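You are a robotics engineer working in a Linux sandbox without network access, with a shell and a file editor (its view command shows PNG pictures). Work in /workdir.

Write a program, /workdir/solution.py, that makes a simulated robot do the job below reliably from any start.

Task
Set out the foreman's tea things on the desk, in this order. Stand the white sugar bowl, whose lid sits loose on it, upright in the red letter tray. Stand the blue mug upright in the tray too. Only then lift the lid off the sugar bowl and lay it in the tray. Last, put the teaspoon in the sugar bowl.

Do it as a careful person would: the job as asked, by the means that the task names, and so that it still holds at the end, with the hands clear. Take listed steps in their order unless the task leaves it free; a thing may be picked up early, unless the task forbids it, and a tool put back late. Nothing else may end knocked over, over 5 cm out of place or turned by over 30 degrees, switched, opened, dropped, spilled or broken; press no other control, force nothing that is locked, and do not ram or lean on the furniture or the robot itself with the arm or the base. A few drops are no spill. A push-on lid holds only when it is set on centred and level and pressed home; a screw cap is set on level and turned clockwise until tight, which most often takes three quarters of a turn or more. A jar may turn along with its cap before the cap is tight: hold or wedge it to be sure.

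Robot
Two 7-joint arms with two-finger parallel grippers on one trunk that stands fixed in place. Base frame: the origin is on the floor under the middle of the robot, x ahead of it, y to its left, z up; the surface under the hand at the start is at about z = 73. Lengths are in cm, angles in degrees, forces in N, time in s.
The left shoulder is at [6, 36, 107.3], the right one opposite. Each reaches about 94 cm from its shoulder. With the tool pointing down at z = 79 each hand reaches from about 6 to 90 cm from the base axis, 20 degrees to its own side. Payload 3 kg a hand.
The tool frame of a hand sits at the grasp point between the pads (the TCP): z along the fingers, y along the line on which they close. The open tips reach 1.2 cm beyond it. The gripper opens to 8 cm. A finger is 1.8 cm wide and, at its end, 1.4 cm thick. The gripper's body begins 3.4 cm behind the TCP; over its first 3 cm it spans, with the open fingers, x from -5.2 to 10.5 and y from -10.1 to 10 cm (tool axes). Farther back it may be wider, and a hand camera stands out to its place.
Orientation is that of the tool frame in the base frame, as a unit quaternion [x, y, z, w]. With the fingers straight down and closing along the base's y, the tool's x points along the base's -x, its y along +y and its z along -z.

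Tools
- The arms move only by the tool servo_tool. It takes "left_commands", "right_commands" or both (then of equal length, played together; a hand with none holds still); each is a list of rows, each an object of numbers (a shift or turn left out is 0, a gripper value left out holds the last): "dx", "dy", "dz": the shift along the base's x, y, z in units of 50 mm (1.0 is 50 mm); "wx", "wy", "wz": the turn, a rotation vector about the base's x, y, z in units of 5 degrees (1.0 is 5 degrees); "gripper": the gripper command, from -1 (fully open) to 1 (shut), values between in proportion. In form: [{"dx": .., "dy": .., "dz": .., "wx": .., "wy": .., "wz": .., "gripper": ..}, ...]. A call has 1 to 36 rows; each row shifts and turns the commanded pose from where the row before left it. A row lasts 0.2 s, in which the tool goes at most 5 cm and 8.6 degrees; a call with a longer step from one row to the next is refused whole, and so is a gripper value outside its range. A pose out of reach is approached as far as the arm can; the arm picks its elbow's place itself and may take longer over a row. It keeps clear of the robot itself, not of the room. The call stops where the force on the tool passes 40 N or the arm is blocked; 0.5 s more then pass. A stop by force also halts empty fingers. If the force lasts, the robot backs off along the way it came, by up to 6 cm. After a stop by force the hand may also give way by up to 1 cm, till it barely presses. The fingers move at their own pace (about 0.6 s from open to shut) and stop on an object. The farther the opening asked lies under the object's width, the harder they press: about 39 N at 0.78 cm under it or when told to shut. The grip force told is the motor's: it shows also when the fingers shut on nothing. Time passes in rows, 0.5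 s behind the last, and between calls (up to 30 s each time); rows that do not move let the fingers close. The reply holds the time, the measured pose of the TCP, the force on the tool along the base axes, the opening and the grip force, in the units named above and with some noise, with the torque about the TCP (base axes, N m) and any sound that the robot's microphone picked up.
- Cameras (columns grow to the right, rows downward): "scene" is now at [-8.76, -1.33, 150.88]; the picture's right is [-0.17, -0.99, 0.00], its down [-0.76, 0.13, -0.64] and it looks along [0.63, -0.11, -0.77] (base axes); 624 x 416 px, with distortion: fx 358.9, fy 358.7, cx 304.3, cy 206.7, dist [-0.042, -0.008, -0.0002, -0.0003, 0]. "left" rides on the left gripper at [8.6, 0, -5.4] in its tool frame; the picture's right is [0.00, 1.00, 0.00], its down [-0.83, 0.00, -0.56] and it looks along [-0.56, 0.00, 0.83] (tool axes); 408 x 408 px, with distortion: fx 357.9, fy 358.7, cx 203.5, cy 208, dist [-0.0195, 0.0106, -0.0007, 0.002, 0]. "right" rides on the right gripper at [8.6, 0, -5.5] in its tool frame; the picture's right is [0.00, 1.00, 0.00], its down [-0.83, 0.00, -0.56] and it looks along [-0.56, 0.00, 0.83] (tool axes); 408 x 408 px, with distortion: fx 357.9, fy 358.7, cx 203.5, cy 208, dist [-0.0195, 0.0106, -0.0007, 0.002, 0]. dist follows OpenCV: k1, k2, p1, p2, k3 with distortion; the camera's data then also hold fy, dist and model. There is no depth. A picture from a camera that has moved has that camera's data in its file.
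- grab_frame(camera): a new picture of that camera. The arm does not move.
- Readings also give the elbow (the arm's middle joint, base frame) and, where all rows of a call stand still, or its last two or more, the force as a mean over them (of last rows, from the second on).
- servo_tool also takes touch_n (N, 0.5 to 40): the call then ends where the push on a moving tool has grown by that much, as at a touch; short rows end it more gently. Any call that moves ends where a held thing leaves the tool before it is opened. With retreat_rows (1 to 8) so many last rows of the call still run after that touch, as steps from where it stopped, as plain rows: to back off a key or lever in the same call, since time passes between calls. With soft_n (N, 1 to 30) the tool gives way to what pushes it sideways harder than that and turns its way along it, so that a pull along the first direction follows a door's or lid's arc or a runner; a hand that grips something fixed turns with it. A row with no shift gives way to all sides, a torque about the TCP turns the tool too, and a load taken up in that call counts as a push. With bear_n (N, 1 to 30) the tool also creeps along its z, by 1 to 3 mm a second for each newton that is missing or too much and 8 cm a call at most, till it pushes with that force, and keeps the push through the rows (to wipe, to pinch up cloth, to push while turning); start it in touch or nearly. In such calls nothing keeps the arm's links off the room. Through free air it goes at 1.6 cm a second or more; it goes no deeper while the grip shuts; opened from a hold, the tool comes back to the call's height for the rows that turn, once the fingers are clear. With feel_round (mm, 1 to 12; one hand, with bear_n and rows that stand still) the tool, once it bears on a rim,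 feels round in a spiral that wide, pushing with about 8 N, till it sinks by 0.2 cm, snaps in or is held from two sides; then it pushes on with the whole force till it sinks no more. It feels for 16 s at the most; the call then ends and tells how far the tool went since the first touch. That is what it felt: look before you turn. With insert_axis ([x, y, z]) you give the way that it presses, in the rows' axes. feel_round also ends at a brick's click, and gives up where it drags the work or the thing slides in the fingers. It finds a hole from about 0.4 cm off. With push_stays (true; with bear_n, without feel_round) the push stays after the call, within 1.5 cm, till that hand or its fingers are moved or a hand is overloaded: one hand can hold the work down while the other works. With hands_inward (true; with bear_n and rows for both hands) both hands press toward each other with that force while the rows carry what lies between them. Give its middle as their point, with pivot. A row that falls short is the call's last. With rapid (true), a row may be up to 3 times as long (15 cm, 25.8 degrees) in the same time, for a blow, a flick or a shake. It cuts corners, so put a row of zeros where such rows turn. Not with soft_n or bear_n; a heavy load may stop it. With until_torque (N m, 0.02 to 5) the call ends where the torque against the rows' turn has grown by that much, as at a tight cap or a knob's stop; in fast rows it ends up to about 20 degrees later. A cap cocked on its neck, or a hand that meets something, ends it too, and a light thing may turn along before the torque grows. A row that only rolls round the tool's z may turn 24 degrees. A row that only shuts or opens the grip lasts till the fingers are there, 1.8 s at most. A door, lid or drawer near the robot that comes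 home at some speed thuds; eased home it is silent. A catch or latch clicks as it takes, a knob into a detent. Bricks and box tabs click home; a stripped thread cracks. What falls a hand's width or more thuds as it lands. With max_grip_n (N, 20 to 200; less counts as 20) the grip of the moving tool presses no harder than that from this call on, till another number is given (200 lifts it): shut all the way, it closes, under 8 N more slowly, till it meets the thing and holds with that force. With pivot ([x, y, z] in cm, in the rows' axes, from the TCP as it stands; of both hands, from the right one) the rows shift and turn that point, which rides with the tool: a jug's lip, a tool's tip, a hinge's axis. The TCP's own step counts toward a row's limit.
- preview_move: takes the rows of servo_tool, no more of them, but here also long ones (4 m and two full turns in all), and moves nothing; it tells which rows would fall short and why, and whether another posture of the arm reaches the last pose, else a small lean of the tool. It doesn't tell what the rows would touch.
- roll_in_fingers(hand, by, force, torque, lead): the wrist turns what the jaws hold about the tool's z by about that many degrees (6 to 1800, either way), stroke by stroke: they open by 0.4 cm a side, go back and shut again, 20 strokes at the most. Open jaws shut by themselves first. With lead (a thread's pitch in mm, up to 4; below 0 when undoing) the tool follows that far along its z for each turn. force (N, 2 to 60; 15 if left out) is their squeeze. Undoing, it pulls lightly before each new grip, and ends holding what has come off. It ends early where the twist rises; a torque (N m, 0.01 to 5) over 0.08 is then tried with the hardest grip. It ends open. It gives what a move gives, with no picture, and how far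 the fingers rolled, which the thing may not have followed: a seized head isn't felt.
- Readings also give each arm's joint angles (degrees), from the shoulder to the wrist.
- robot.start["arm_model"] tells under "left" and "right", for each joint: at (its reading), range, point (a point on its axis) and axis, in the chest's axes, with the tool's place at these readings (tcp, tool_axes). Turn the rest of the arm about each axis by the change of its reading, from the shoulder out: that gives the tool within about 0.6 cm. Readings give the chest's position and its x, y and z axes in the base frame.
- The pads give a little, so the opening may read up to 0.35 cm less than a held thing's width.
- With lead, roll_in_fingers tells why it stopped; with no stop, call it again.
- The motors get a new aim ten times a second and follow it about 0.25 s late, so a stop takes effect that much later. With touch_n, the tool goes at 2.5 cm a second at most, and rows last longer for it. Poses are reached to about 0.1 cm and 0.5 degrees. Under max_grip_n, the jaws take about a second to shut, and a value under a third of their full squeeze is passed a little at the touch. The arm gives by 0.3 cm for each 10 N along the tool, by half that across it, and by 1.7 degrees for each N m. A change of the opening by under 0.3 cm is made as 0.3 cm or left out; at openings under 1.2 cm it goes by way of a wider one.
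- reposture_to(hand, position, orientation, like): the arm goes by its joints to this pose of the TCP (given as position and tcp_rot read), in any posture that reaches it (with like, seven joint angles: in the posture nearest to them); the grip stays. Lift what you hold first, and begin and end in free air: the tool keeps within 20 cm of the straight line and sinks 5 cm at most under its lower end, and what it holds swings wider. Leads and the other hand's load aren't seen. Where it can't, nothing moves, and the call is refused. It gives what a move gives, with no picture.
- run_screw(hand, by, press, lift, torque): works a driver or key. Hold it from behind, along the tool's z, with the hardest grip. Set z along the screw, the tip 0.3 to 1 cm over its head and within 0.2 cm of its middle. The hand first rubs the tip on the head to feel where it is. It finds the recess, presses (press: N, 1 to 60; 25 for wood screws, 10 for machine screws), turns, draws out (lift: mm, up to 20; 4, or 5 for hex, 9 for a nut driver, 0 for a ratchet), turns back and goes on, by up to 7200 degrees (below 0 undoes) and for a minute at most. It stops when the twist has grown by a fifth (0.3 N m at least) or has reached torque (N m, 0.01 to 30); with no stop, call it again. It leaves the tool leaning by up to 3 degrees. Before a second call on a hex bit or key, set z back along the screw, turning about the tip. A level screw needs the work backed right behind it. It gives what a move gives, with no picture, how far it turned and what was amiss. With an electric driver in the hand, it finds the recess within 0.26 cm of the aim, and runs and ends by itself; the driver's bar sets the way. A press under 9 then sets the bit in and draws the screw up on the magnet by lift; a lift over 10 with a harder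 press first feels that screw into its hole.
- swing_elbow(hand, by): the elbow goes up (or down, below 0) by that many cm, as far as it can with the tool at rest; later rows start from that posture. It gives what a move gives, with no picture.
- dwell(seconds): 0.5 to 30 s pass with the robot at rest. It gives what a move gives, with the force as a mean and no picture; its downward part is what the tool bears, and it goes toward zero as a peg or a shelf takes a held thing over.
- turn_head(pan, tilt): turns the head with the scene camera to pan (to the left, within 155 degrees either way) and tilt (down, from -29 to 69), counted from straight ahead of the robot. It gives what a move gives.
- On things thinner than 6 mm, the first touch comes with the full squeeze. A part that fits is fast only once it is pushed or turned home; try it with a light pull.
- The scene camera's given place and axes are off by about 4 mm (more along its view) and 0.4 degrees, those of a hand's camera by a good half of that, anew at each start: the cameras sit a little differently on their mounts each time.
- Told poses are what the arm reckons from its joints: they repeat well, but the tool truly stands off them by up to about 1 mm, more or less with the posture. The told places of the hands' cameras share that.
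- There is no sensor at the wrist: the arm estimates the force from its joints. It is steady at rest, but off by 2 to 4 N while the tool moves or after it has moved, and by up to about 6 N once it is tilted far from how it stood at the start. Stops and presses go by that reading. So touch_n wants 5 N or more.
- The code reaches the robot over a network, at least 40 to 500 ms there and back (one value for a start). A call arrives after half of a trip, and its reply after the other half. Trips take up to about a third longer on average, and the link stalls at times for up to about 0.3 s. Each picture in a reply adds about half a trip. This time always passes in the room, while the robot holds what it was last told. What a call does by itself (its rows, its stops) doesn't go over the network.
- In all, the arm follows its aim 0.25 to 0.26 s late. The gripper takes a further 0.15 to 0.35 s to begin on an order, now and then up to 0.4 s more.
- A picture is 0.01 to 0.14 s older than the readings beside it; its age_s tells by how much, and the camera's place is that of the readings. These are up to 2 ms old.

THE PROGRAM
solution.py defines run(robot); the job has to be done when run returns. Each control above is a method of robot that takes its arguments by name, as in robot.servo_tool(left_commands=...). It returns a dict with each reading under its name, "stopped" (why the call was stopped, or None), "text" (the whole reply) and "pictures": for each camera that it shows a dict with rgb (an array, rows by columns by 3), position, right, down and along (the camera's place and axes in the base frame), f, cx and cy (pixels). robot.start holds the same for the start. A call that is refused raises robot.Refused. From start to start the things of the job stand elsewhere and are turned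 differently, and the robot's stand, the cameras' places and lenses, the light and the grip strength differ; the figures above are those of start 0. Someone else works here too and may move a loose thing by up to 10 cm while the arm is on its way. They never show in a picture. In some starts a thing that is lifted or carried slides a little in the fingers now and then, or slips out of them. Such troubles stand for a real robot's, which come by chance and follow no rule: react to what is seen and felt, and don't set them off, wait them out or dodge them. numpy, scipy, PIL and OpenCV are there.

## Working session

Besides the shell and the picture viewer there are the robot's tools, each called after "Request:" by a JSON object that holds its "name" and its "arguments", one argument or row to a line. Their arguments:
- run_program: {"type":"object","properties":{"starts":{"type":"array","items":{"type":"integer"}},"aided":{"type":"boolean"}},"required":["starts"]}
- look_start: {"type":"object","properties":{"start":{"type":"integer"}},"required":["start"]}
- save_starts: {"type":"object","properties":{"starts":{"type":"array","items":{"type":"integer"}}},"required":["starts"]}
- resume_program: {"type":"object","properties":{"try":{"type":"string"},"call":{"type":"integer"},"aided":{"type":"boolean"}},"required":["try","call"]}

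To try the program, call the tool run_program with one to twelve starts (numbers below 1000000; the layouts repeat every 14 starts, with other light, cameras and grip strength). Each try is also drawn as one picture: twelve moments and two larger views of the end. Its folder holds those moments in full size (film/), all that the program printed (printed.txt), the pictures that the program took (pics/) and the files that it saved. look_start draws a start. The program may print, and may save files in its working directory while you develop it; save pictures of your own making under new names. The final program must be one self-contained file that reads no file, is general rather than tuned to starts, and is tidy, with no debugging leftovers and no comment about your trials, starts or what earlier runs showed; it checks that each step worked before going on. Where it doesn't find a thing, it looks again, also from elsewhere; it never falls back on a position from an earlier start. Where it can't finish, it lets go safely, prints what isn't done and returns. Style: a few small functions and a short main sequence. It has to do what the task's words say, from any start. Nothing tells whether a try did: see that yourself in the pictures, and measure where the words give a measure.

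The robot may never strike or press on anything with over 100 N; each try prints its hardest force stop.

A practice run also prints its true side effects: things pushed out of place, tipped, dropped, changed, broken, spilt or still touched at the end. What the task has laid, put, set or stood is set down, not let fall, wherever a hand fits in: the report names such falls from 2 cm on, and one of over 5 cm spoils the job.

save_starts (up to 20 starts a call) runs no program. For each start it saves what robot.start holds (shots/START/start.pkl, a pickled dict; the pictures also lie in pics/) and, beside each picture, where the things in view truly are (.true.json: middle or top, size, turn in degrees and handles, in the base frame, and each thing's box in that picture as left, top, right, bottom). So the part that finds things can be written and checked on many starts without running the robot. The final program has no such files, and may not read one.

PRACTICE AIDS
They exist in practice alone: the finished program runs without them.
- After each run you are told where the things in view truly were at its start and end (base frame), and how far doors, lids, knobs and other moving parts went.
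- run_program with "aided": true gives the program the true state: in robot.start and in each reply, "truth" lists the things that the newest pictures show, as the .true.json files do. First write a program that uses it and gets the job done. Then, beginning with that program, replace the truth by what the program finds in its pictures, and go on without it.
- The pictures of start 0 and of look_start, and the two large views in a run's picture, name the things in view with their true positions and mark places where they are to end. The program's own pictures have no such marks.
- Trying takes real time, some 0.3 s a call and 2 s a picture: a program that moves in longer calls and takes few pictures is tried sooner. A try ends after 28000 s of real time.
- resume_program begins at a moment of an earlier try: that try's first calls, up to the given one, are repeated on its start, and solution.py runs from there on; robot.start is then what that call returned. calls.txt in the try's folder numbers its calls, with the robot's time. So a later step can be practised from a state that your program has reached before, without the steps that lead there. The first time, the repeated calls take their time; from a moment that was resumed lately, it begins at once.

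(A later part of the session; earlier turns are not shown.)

```bash
cd /workdir && cat src/a_shapes.py src/b_vision.py
```

```text
"""Sets out the tea things: sugar bowl and mug into the tray, lid off, teaspoon in.

The things are found by fitting their known shapes to the colours in the pictures. Each
move is planned over a height map of the desk, and is checked by touch and by a new look.
Lengths are in cm and angles in degrees. A hand's pose is [x, y, z, yaw, tilt, roll]: at
zero angles the fingers point down and the camera is on the robot's side; a positive tilt
swings the fingers away from the camera's side.
"""
from collections import namedtuple
from contextlib import suppress
from copy import copy
from dataclasses import dataclass, replace
from itertools import product

import cv2
import numpy as np
from scipy.spatial.transform import Rotation

DESK = 73.0
TRAY_FLOOR = DESK + 0.4
TRAY_HALF = np.array([12.0, 16.5])
LID_SEAT = 5.8


class Mishap(Exception):
    """Something went otherwise than planned; the step can be tried again."""


# ---------------------------------------------------------------- shapes

def rings(*profile, count=32):
    """Points of a round body, from (radius, height) pairs."""
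    a = np.linspace(0, 2 * np.pi, count, endpoint=False)
    return np.vstack([np.c_[r * np.cos(a), r * np.sin(a), np.full(count, z)] for r, z in profile])


def block(xs, ys, zs):
    return np.array(list(product(xs, ys, zs)), float)


def strip(*path):
    """Pieces of a bent strip in the xz plane, from (x, z, half width, half thickness)."""
    cuts = [block((x - t, x + t), (-w, w), (z - t, z + t)) for x, z, w, t in path]
    return [np.vstack(pair) for pair in zip(cuts, cuts[1:])]


def painted(colour, *parts):
    return [(colour, part) for part in parts]


MUG_HANDLE = strip((4, 8.1, .6, .4), (6, 8.1, .6, .4), (7.3, 6.4, .6, .4), (7.1, 4.4, .6, .4),
                   (5.8, 2.9, .6, .4), (4, 2.3, .6, .4))
SPOON_HANDLE = strip((-6.9, .15, .35, .08), (-5.5, .15, .48, .08), (-2, .7, .33, .08),
                     (1.6, 1.25, .22, .08), (2.7, 1.1, .35, .08))
SPOON_SCOOP = rings((1, 0.95), (0.6, 0.2)) * (2.3, 1.45, 1) + (4.7, 0, 0)
TRAY_WALLS = [block((-12.6, -12.1), (-17, 17), (0, 6.5)), block((12.1, 12.6), (-17, 17), (0, 6.5)),
              block((-12.6, 12.6), (16.6, 17.1), (0, 6.5)), block((-12.6, 12.6), (-17, -16.5), (0, 1.3)),
              block((-12.6, -9.9), (-17.1, -16.6), (0, 6.5)), block((9.9, 12.6), (-17.1, -16.6), (0, 6.5))]

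# Each shape is a list of convex parts with their colours, in the order of painting.
SHAPES = {
    "tray": painted("red", block((-12.2, 12.2), (-16.7, 16.7), (0, 0.4)), *TRAY_WALLS),
    "mug": painted("blue", rings((3.8, 0), (3.9, 0.4), (3.9, 9.5)), *MUG_HANDLE)
    + painted("shaded", rings((3.8, 9.5))),
    "bowl": painted("shaded", rings((2.9, 0), (3.6, 1), (4.25, 2), (4.45, 3.2), (4.35, 4), (3.88, 5.7), (3.9, 6.5)))
    + painted("white", rings((3.9, 6.55))) + painted("shaded", rings((3.2, 6.55))),
    "lid": painted("white", rings((3.3, 0), (3.9, 0.7), (3.9, 0.9), (3, 1.3), (1, 1.8)),
                   rings((0.5, 1.8), (0.97, 2.9), (0.85, 3.6))),
    "spoon": painted("metal", SPOON_SCOOP, *SPOON_HANDLE),
}


def turned(points, yaw):
    """Points turned about the vertical; both arguments may be arrays."""
    c, s = np.cos(np.radians(yaw)), np.sin(np.radians(yaw))
    x, y, z = np.moveaxis(np.asarray(points, float), -1, 0)
    return np.stack(np.broadcast_arrays(c * x - s * y, s * x + c * y, z), -1)


@dataclass(frozen=True)
class Thing:
    """A shape at a place (the middle of its foot); pitch lowers its +x end."""
    shape: str
    place: np.ndarray
    yaw: float = 0.0
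    pitch: float = 0.0

    def turn(self):
        return Rotation.from_euler("ZY", (self.yaw, self.pitch), degrees=True).as_matrix()

    def parts(self):
        turn = self.turn()
        return [part @ turn.T + self.place for _, part in SHAPES[self.shape]]

    def points(self):
        return np.vstack(self.parts())

    def shifted(self, dx, dy, dyaw=0.0):
        return replace(self, place=self.place + (dx, dy, 0), yaw=self.yaw + dyaw)


def in_tray(tray, thing):
    return np.all(np.abs(turned(thing.place - tray.place, -tray.yaw)[:2]) < TRAY_HALF)




# ---------------------------------------------------------------- seeing

CELL = 0.25
GRID = np.stack(np.meshgrid(np.arange(15, 125, CELL), np.arange(-90, 100, CELL), [0.0],
                            indexing="ij"), -1)[:, :, 0]
WORK_AREA = (GRID[..., 0] > 48) & (GRID[..., 0] < 101)
EDGE_WEIGHT = 3.0
GOOD_FIT = {"tray": 0.9, "mug": 0.62, "bowl": 0.8, "lid": 0.8, "spoon": 0.7}


def on_grid(points):
    """The grid's column and row for each point."""
    return (points[..., 1::-1] - GRID[0, 0, 1::-1]) / CELL


def fill(image, corners, value):
    hull = cv2.convexHull(np.clip(corners * 16, -1e5, 1e5).round().astype(np.int32))
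    cv2.fillConvexPoly(image, hull, value, cv2.LINE_8, 4)


def pick(image, pixels):
    """The image's values at these columns and rows, and 0 outside of it."""
    column, row = np.round(pixels).astype(int).T
    inside = (column >= 0) & (column < image.shape[1]) & (row >= 0) & (row < image.shape[0])
    return image[row * inside, column * inside] * inside


def disc(radius):
    size = 2 * int(round(radius)) + 1
    return cv2.getStructuringElement(cv2.MORPH_ELLIPSE, (size, size))


def ramp(value, middle, width):
    return np.clip((value - middle) / width, -1, 1)


def sort_colours(rgb, scale):
    """For each colour a map from -1 (not it) to 1 (it), and one of edges; scale is in pixels per cm."""
    logs = np.log(cv2.GaussianBlur(rgb, (0, 0), 0.8) + np.float32(10))
    light, redness, blueness = logs[..., 1], logs[..., 0] - logs[..., 1], logs[..., 2] - logs[..., 1]
    wood, red = (redness > 0.15) & (redness < 0.48) & (blueness < -0.03), redness > 0.56
    pale = light - 2.5 * np.minimum(redness, 0.42) - 2 * np.maximum(blueness, 0)
    white = ramp(pale, np.median(pale[wood | red] if (wood | red).any() else pale) + 0.55, 0.2)
    blue, wood = ramp(blueness, 0.11, 0.09), wood & (white < 0)
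    broad = np.ones((int(3.4 * scale) | 1,) * 2, np.uint8)
    narrow = (np.maximum(cv2.morphologyEx(light, cv2.MORPH_BLACKHAT, broad),
                         cv2.morphologyEx(light, cv2.MORPH_TOPHAT, broad)) / 0.6
              + cv2.morphologyEx(np.minimum(redness, 0.5), cv2.MORPH_BLACKHAT, broad) / 0.16)
    slopes = [cv2.Sobel(logs, -1, *way, scale=1 / 8) for way in ((1, 0), (0, 1))]
    edge = np.tanh(np.sqrt(np.sum(slopes[0] ** 2 + slopes[1] ** 2, axis=-1)) / 0.1)
    return {"wood": np.float32(wood), "white": white, "blue": blue,
            "shaded": np.maximum(np.maximum(white, ramp(-redness, -0.16, 0.06)), -0.3) - np.maximum(blue, 0) * 2,
            "red": ramp(redness, 0.56, 0.1) * (wood | (redness > 0.48)),
            "metal": ramp(narrow, 1.1, 0.6), "edge": cv2.GaussianBlur(edge, (0, 0), 0.8)}


class View:
    """A picture with its camera, its colour maps and the pixels that nothing known hides."""

    def __init__(self, picture, sideways=0.0):
        self.rgb = np.asarray(picture["rgb"], np.uint8)
        self.axes = Rotation.from_matrix([picture[k] for k in ("right", "down", "along")]).as_matrix()
        self.eye = np.array(picture["position"], float) + sideways * self.axes[0]
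        self.focal = np.array([picture["f"], picture.get("fy", picture["f"])], float)
        self.centre = np.array([picture["cx"], picture["cy"]], float)
        self.dist = np.array(picture.get("dist", np.zeros(5)), float)
        self.clear = np.ones(self.rgb.shape[:2], np.uint8)
        self.colours = sort_colours(self.rgb, self.focal[0] / max(self.eye[2] - DESK, 14))

    def project(self, points):
        q = (points - self.eye) @ self.axes.T
        x, y = np.moveaxis(np.clip(q[..., :2] / np.maximum(q[..., 2:], 0.5), -4, 4), -1, 0)
        k1, k2, p1, p2, k3 = self.dist
        r2 = np.minimum(x * x + y * y, 1.6)
        gain = 1 + r2 * (k1 + r2 * (k2 + r2 * k3))
        return np.stack([x * gain + 2 * p1 * x * y + p2 * (r2 + 2 * x * x),
                         y * gain + p1 * (r2 + 2 * y * y) + 2 * p2 * x * y], -1) * self.focal + self.centre

    def flatten(self, image, height):
        """The image as it lies on the level plane at that height, on the desk's grid."""
        pixels = self.project(GRID + (0, 0, height)).astype(np.float32)
        return cv2.remap(np.float32(image), pixels, None, cv2.INTER_LINEAR)

    def cover(self, parts):
        mask = np.zeros_like(self.clear)
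        for part in parts:
            fill(mask, self.project(part), 1)
        return mask

    def without(self, parts, margin=4):
        view = copy(self)
        view.clear = self.clear & (1 - cv2.dilate(self.cover(parts), disc(margin)))
        return view

    def share(self, thing):
        """How much of the thing is in sight."""
        return pick(self.clear, self.project(thing.points())).mean()

    def matches(self, thing):
        """The mean evidence and the count of pixels for each of the thing's colours, then for its outline."""
        masks = {colour: np.zeros_like(self.clear) for colour, _ in SHAPES[thing.shape]}
        for (colour, _), part in zip(SHAPES[thing.shape], thing.parts()):
            corners = self.project(part)
            for name, mask in masks.items():
                fill(mask, corners, int(name == colour))
        cover = np.max(list(masks.values()), axis=0)
        masks["edge"] = cv2.morphologyEx(cover, cv2.MORPH_GRADIENT, disc(1))
        return np.array([(cv2.mean(self.colours[colour], mask & self.clear)[0], cv2.countNonZero(mask & self.clear))
                         for colour, mask in masks.items()])

    def score(self, thing):
        *colours, edge = np.prod(self.matches(thing), axis=1)
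        return sum(colours) + EDGE_WEIGHT * edge

    def quality(self, thing):
        """Near 1 where the thing has both its colours and its outline."""
        *colours, edge = self.matches(thing)[:, 0]
        return (min(colours) + 1) / 4 + edge / 2


def climb(view, thing, step=1.0):
    """Shifts and turns the thing until it explains the picture best."""
    spin = {"tray": 3.0, "mug": 15.0, "spoon": 8.0}.get(thing.shape)
    moves = [(1, 0, 0), (-1, 0, 0), (0, 1, 0), (0, -1, 0)]
    if spin:
        moves += [(0, 0, spin), (0, 0, -spin)]
        moves += [(*turned((0, side, 0), thing.yaw)[:2], way * spin) for side in (-.5, .5) for way in (-1, 1)]
    best = view.score(thing)
    while step > 0.02:
        trials = [thing.shifted(*np.multiply(move, step)) for move in moves]
        scores = [view.score(trial) for trial in trials]
        if max(scores) > best:
            best, thing = max(scores), trials[int(np.argmax(scores))]
        else:
            step /= 2
    return thing


def refine(view, thing):
    """The best fit near the thing; the mug's handle and the tray's opening are looked for all round."""
    thing = climb(view, thing)
    turns = {"mug": range(30, 331, 10), "tray": [180]}.get(thing.shape)
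    if turns:
        other = max((thing.shifted(0, 0, turn) for turn in turns), key=view.score)
        if view.score(other) > 1.004 * view.score(thing):
            thing = climb(view, other)
    return thing


def guesses(view, shape, count):
    """Places and turns where the shape's footprint has its colour and the ground round it hasn't."""
    height = {"tray": 3, "mug": 3, "bowl": 5}.get(shape, 0.9)
    flat = view.flatten(np.maximum(view.colours[SHAPES[shape][0][0]], 0) * view.clear, DESK + height)
    reach = int(np.abs(Thing(shape, np.zeros(3)).points()[:, :2]).max() * 1.3 / CELL) + 8
    best, best_yaw = np.full(flat.shape, -1.0), np.zeros(flat.shape)
    for yaw in {"spoon": range(0, 360, 6), "tray": range(0, 180, 10)}.get(shape, [0]):
        foot = np.zeros((2 * reach + 1,) * 2, np.uint8)
        for part in Thing(shape, np.zeros(3), yaw).parts()[:1 if shape == "mug" else None]:
            fill(foot, part[:, 1::-1] / CELL + reach, 1)
        rim = cv2.dilate(foot, disc(7)) - cv2.dilate(foot, disc(2))
        match = cv2.filter2D(flat, -1, foot / foot.sum() - rim / rim.sum(), borderType=cv2.BORDER_CONSTANT)
        best_yaw[match > best] = yaw
        best = np.maximum(best, match)
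    best[~WORK_AREA] = -1
    for _ in range(count):
        cell = np.unravel_index(np.argmax(best), best.shape)
        if best[cell] > 0.15:
            for turn in (0, 180) if shape in ("tray", "spoon") else (0,):
                yield Thing(shape, GRID[cell] + (0, 0, DESK), best_yaw[cell] + turn)
        best[np.linalg.norm(GRID - GRID[cell], axis=-1) < 6] = -1


def detect(view, shape, tray):
    """The best good fit of the shape anywhere in the view, or None."""
    fits = []
    for thing in guesses(view, shape, 1 if shape == "tray" else 3):
        if tray and shape != "tray" and in_tray(tray, thing):
            thing = replace(thing, place=np.r_[thing.place[:2], TRAY_FLOOR])
        thing = refine(view, thing)
        if view.share(thing) > 0.8 and view.quality(thing) > GOOD_FIT[shape]:
            fits.append(thing)
    return max(fits, key=view.score, default=None)
```

```bash
cd /workdir && cat src/c_hands.py src/d_plan.py
```

```text
# ---------------------------------------------------------------- the hands

DOWN = Rotation.from_euler("y", 180, degrees=True)
HAND_BODY = [block((-3.1, 3.1), (-10.3, 10.3), (-10.5, -3.4)), block((-5.2, -3), (-2, 2), (-8.3, -4.5)),
             block((3, 8), (-2.2, 2.2), (-9, -6)), block((8, 10.5), (-2.2, 2.2), (-8, -4.9)),
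             block((-4.5, 4.5), (-4.5, 4.5), (-30, -11))]


def rotation(pose):
    return Rotation.from_euler("ZYX", pose[..., 3:] * (1, -1, 1), degrees=True) * DOWN


def placed(points, pose):
    """Points of the tool frame in the base frame."""
    return rotation(pose).apply(points) + pose[:3]


def fingers(opening):
    return [block((-half, half), (side * opening / 2, side * (opening / 2 + thick)), span)
            for side in (-1, 1) for half, thick, span in ((0.9, 1.8, (-1, 1.2)), (1.1, 2.9, (-3.4, -1)))]


def hand_points(opening):
    """Points that fill the hand, in the tool frame."""
    spans = [zip(part.min(0), part.max(0)) for part in fingers(opening) + HAND_BODY]
    return np.vstack([block(*(np.linspace(a, b, int((b - a) / 1.6) + 2) for a, b in span)) for span in spans])


def raised(pose, by):
    return pose + (0, 0, by, 0, 0, 0)


def backed(pose, by):
    """The pose shifted level towards the camera's side."""
    return pose + np.r_[turned((-by, 0, 0), pose[3]), 0, 0, 0]


def in_steps(corners, step):
    """Poses along the corners, at most that many cm and 7 degrees apart."""
    poses = [corners[0]]
    for a, b in zip(corners, corners[1:]):
        count = max(np.linalg.norm((b - a)[:3]) / step, np.abs(b - a)[3:].sum() / 7)
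        poses += list(np.linspace(a, b, int(np.ceil(count - 1e-6)) + 1)[1:])
    return np.array(poses)


class Hand:
    """One arm with its gripper and camera; load holds the parts of what it carries."""

    def __init__(self, robot, name):
        self.robot, self.name, self.side = robot, name, 1 if name == "left" else -1
        self.shoulder = np.array([6, 36 * self.side, 107.3])
        self.rest = np.array([35, 48 * self.side, 108, 0, 0, 0.0])
        self.reading, self.load, self.sideways = robot.start, [], 0.0
        self.pose = self.measured()

    @property
    def width(self):
        return self.reading[self.name + "_grip_width"]

    def measured(self):
        turn = Rotation.from_quat(self.reading[self.name + "_tcp_rot"]) * DOWN.inv()
        angles = turn.as_euler("ZYX", degrees=True) * (1, -1, 1)
        return self.unwound(np.r_[self.reading[self.name + "_position"], angles])

    def twist(self, poses):
        """How far the wrist is turned from the middle of its range."""
        x, y, _ = np.moveaxis(poses[..., :3] - self.shoulder, -1, 0)
        return poses[..., 3] - np.degrees(np.arctan2(y, x)) + 45 * self.side

    def unwound(self, poses):
        return poses - np.multiply.outer(np.round(self.twist(poses) / 360), (0, 0, 0, 360, 0, 0))

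    def strain(self, poses):
        """A cost for each pose that grows near the arm's limits, and is endless beyond them."""
        axis = rotation(poses).apply((0, 0, 1))
        flange = poses[:, :3] - 20.7 * axis - self.shoulder
        outward = flange - axis * np.sum(flange * axis, 1, keepdims=True)
        wrist = flange - 8.8 * outward / np.linalg.norm(outward, axis=1, keepdims=True)
        span, level = np.linalg.norm(wrist, axis=1), np.linalg.norm(wrist[:, :2], axis=1)
        forearm = np.arccos(np.clip((476 + span ** 2) / (78.6 * span), -1, 1)) - np.arctan2(wrist[:, 2], level)
        tool = np.arctan2(-axis[:, 2], np.sum(axis[:, :2] * wrist[:, :2], 1) / level)
        bend, twist = np.degrees(tool - forearm) - 12, np.abs(self.twist(poses))
        cost = ((np.maximum(span - 62, 0) / 4) ** 2 + (np.maximum(18 - bend, 0) / 8) ** 2 + (twist / 140) ** 4
                + (poses[:, 4] / 30) ** 4 + np.abs(poses[:, 4]) / 40 + np.abs(poses[:, 5]) / 5)
        return np.where((span < 70.8) & (twist < 152) & (np.abs(poses[:, 4]) < 42), cost, np.inf)

    def is_over(self, pose):
        gap = np.abs(pose - self.pose)
        return np.hypot(gap[0], gap[1]) < 1.5 and gap[3:].sum() < 8

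    def send(self, rows, **options):
        self.reading = self.robot.servo_tool(**{self.name + "_commands": rows}, **options)
        return self.reading["stopped"]

    def follow(self, poses, step=4.5, **options):
        """Goes through the poses; tells why it stopped, or None."""
        way = in_steps([self.pose, *poses], step)
        turns = rotation(way)
        rows = [dict(zip(("dx", "dy", "dz", "wx", "wy", "wz"), map(float, np.r_[
            way[i + 1, :3] - way[i, :3], (turns[i + 1] * turns[i].inv()).as_rotvec(degrees=True)] / 5)))
            for i in range(len(way) - 1)]
        for first in range(0, len(rows), 36):
            stopped = self.send(rows[first:first + 36], **options)
            if stopped:
                self.pose = self.measured()
                return stopped
        self.pose = way[-1]
        if np.linalg.norm((self.measured() - self.pose)[:3]) > 0.8:
            self.pose = self.measured()
            return "the arm fell short"
        return None

    def move(self, *poses, step=4.5):
        stopped = self.follow(poses, step)
        if stopped:
            raise Mishap(stopped)

    def lower(self, pose, step=0.5):
        """Lines up over the pose and goes down to it; tells whether a touch ended that."""
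        self.move(raised(pose, self.pose[2] - pose[2]))
        return self.follow([pose], step, touch_n=6) is not None

    def grip(self, opening):
        self.send([{"gripper": float(1 - opening / 4)}, {}, {}, {}])

    def view(self):
        picture = self.robot.grab_frame(camera=self.name)["pictures"][self.name]
        view, pose = View(picture, self.sideways), self.measured()
        view = view.without([placed(part, pose) for part in fingers(self.width)], 14)
        return view.without([placed(part, pose) for part in self.load], 18)

    def calibrate(self):
        """Finds how far the camera sits to the side, from where it sees the shut pads."""
        self.grip(0)
        view, pose = self.view(), self.measured()
        spot = placed(np.array([0.9, 0, 0.3]), pose)
        column, row = view.project(spot)
        line = np.log(view.rgb[int(row) - 8:int(row) + 9, :, 1].mean(0) + 4)
        slope = np.gradient(line)
        pixel = np.arange(len(line))
        offsets, reach = np.arange(-25, 25, 0.25), np.arange(28, 48, 0.5)
        mirror = [np.sum(np.maximum(-np.interp(column + o - reach, pixel, slope), 0)
                         * np.maximum(np.interp(column + o + reach, pixel, slope), 0)) for o in offsets]
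        self.sideways -= offsets[np.argmax(mirror)] * ((spot - view.eye) @ view.axes[2]) / view.focal[0]
        self.grip(8)


# ---------------------------------------------------------------- planning

# The opening to come with, how far behind the thing the fingers go down, how far they feel
# beyond the grasp for the bowl's shoulder or the desk, and the widths of a sound hold.
Grip = namedtuple("Grip", "opening behind beyond least most")
GRIPS = {"bowl": Grip(8.0, 2.6, 0.4, 7.72, 8.0), "mug": Grip(3.6, 0, 0, 0.2, 1.1),
         "lid": Grip(4.6, 0, 0, 1.4, 2.3), "spoon": Grip(2.6, 0, 0.4, 0.25, 1.2)}
Move = namedtuple("Move", "cost hand thing grasp goal release")
RELAY_COST = 5.0


def by_tips(tips, yaw, tilt, roll=0.0):
    """The pose that has the middle of the fingertips at that point."""
    pose = np.r_[tips, yaw, tilt, roll]
    return np.r_[placed(np.array([0, 0, -1.2]), pose), pose[3:]]


def grasps(thing):
    """The poses in which a hand may take the thing."""
    yaws = range(0, 360, 15)
    if thing.shape == "bowl":
        poses = [by_tips(thing.place + (0, 0, 5.15 + tilt / 150), yaw, tilt)
                 for yaw, tilt in product(yaws, (0, 10, 20, 28))]
    elif thing.shape == "lid":
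        poses = [by_tips(thing.place + (0, 0, 2.2 + tilt / 150), yaw, tilt)
                 for yaw, tilt in product(yaws, (0, 10, 20, 28))]
    elif thing.shape == "mug":
        poses = [by_tips(thing.place + turned((3.7, 0, 6.5 + tilt / 29), at), at + side, tilt)
                 for at, side, tilt in product(yaws, (-90, 90), (0, 15, 25, 35))
                 if np.cos(np.radians(at - thing.yaw)) < 0.6]
    else:
        holds = [(-2, 180, -40, 0), (-2, 180, -30, 0), (-2, 0, 22, 0)]
        holds += product((-2, 0.5), (0, 180), (0,), (0, -20, 20))
        poses = [by_tips(thing.place + turned((along, 0, 0.9 * np.sin(np.radians(abs(tilt)))
                                               + 2.6 * np.sin(np.radians(abs(roll)))), thing.yaw),
                         thing.yaw + flip, tilt, roll) for along, flip, tilt, roll in holds]
    return np.array(poses)


def carried(poses, thing, goal):
    """Where hands that hold the thing at these poses are once it lies like the goal."""
    places = (poses[:, :3] - thing.place) @ thing.turn() @ goal.turn().T + goal.place
    angles = poses[:, 3:] + (goal.yaw - thing.yaw, 0, 0)
    angles[:, 1] -= (goal.pitch - thing.pitch) * np.cos(np.radians(poses[:, 3] - thing.yaw))
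    return np.c_[places, angles]


def clearance(heights, points):
    """How high the points are, at the least, above what stands under them."""
    return np.min(points[:, 2] - pick(heights, on_grid(points)))


def detour(hand, poses):
    """A small cost for going far from where the hand is, so that a new look keeps a good plan."""
    gap = poses - hand.pose
    return np.minimum(np.linalg.norm(gap[:, :2], axis=1) / 8 + np.abs(gap[:, 3:]).sum(1) / 40, 0.6)


def best_move(thing, goals, hands, heights, held=None):
    """The cheapest way to bring the thing to one of the goals, given as (cost, goal), or None."""
    grip, best = GRIPS[thing.shape], None
    body = hand_points(grip.opening)

    def fits(pose):
        return all(clearance(heights, placed(body, backed(pose, by))) > 0.4 for by in {0, grip.behind})

    takes = [held.grasp] if held else [pose for pose in grasps(thing) if fits(pose)]
    if not takes or not goals:
        return None
    for hand in [held.hand] if held else hands:
        starts = hand.unwound(np.array(takes))
        ends = hand.unwound(np.vstack([carried(starts, thing, goal) for _, goal in goals]))
        costs = hand.strain(ends) + np.repeat([cost for cost, _ in goals], len(starts))
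        costs += detour(hand, ends) if held else np.tile(
            hand.strain(starts) + detour(hand, starts), len(goals))
        costs += np.abs(ends[:, 3] - np.tile(starts[:, 3], len(goals))) / 400
        for i in np.argsort(costs)[:3000]:
            if costs[i] >= (best.cost if best else np.inf):
                break
            if fits(ends[i]):
                best = Move(costs[i], hand, thing, starts[i % len(starts)], goals[i // len(starts)][1], ends[i])
    return best


def lying_at(shape, places, heights):
    """The shape at each of the places in a number of turns, wherever it has room."""
    turns = range(0, 360, 30) if shape in ("mug", "spoon") else range(-90, 91, 15)
    goals = [Thing(shape, place, turn) for place, turn in product(places, turns)]
    return [goal for goal in goals if clearance(heights, goal.points()) > 0]


def tray_goals(name, desk):
    """Free places in the tray, best in a corner and well away from what stands there."""
    tray = desk.things["tray"]
    others = [other.place for other in desk.others(name, "tray")]
    spots = product(*((-5.4, 0, 5.4), (-9.6, 0, 9.6)) if name != "lid" else ((-6, -3, 0, 3, 6), range(-10, 11, 4)))
    places = [tray.place + turned((x, y, TRAY_FLOOR - DESK), tray.yaw) for x, y in spots]

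    def cost(place):
        crowding = sum(max(15 - np.linalg.norm((place - other)[:2]), 0) for other in others) / 5
        return crowding + (name != "lid") * (11 - np.linalg.norm((place - tray.place)[:2])) / 3

    return [(cost(goal.place), goal) for goal in lying_at(name, places, desk.heights(1.8, name))]


def bowl_goals(desk):
    """The spoon leaning steeply in the bowl, with its tip a little past the middle of the bottom."""
    spoons = [Thing("spoon", np.zeros(3), yaw, 56) for yaw in range(0, 360, 15)]
    return [(0.0, replace(spoon, place=desk.things["bowl"].place + turned((1.0, 0, 0.8), spoon.yaw)
                          - spoon.turn() @ (7, 0, 0.9))) for spoon in spoons]


def relay_stops(name, desk):
    """Places on the bare desk from where the thing could be taken anew."""
    spots = sorted(product((9, 15, 21), range(-42, 43, 7)), key=lambda spot: np.hypot(2 * spot[0] - 18, spot[1]))
    goals = lying_at(name, [np.array([desk.front() + x, y, DESK]) for x, y in spots], desk.heights(4, name))
    return goals[:150] if name == "spoon" else goals[:100:5]


def plan(name, desk, hands, held=None):
    """The next move: straight to the goal or, where that is awkward, first to a handier place."""
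    thing = desk.things[name]
    goals = bowl_goals(desk) if name == "spoon" else tray_goals(name, desk)
    for margin in (1.5, 0.7):
        heights = desk.heights(margin, name)
        best = best_move(thing, goals, hands, heights, held)
        if not best or best.cost > RELAY_COST:
            onward = filter(None, (best_move(stop, goals, hands, heights) for stop in relay_stops(name, desk)))
            relay = best_move(thing, [(move.cost + RELAY_COST, move.thing) for move in onward], hands, heights, held)
            best = min(filter(None, (best, relay)), key=lambda move: move.cost, default=None)
        if best:
            return best
    raise Mishap("there is no room for the hand")


def route(hand, end, heights):
    """Poses to the end, or above it, that keep the hand and its load just clear of everything."""
    points = np.vstack([hand_points(hand.width), *hand.load])
    gap, step = (1.4, 2.4) if hand.load else (2.5, 4.0)
    drawn_back = [np.r_[min(pose[0], 66), pose[1:]] for pose in (hand.pose, end)]
    ways = []
    for corners in ([hand.pose, end], [hand.pose, *drawn_back, end]):
        way = in_steps(corners, step)
        need = np.array([pose[2] + gap - clearance(heights, placed(points, pose)) for pose in way])
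        apart = step * np.abs(np.subtract.outer(np.arange(len(way)), np.arange(len(way))))
        way[:, 2] = np.maximum(way[:, 2], np.max(need - np.maximum(apart - step, 0), axis=1))
        ways.append(way)
    return min(ways, key=lambda way: way[:, 2].max() + len(way) / 2)
```

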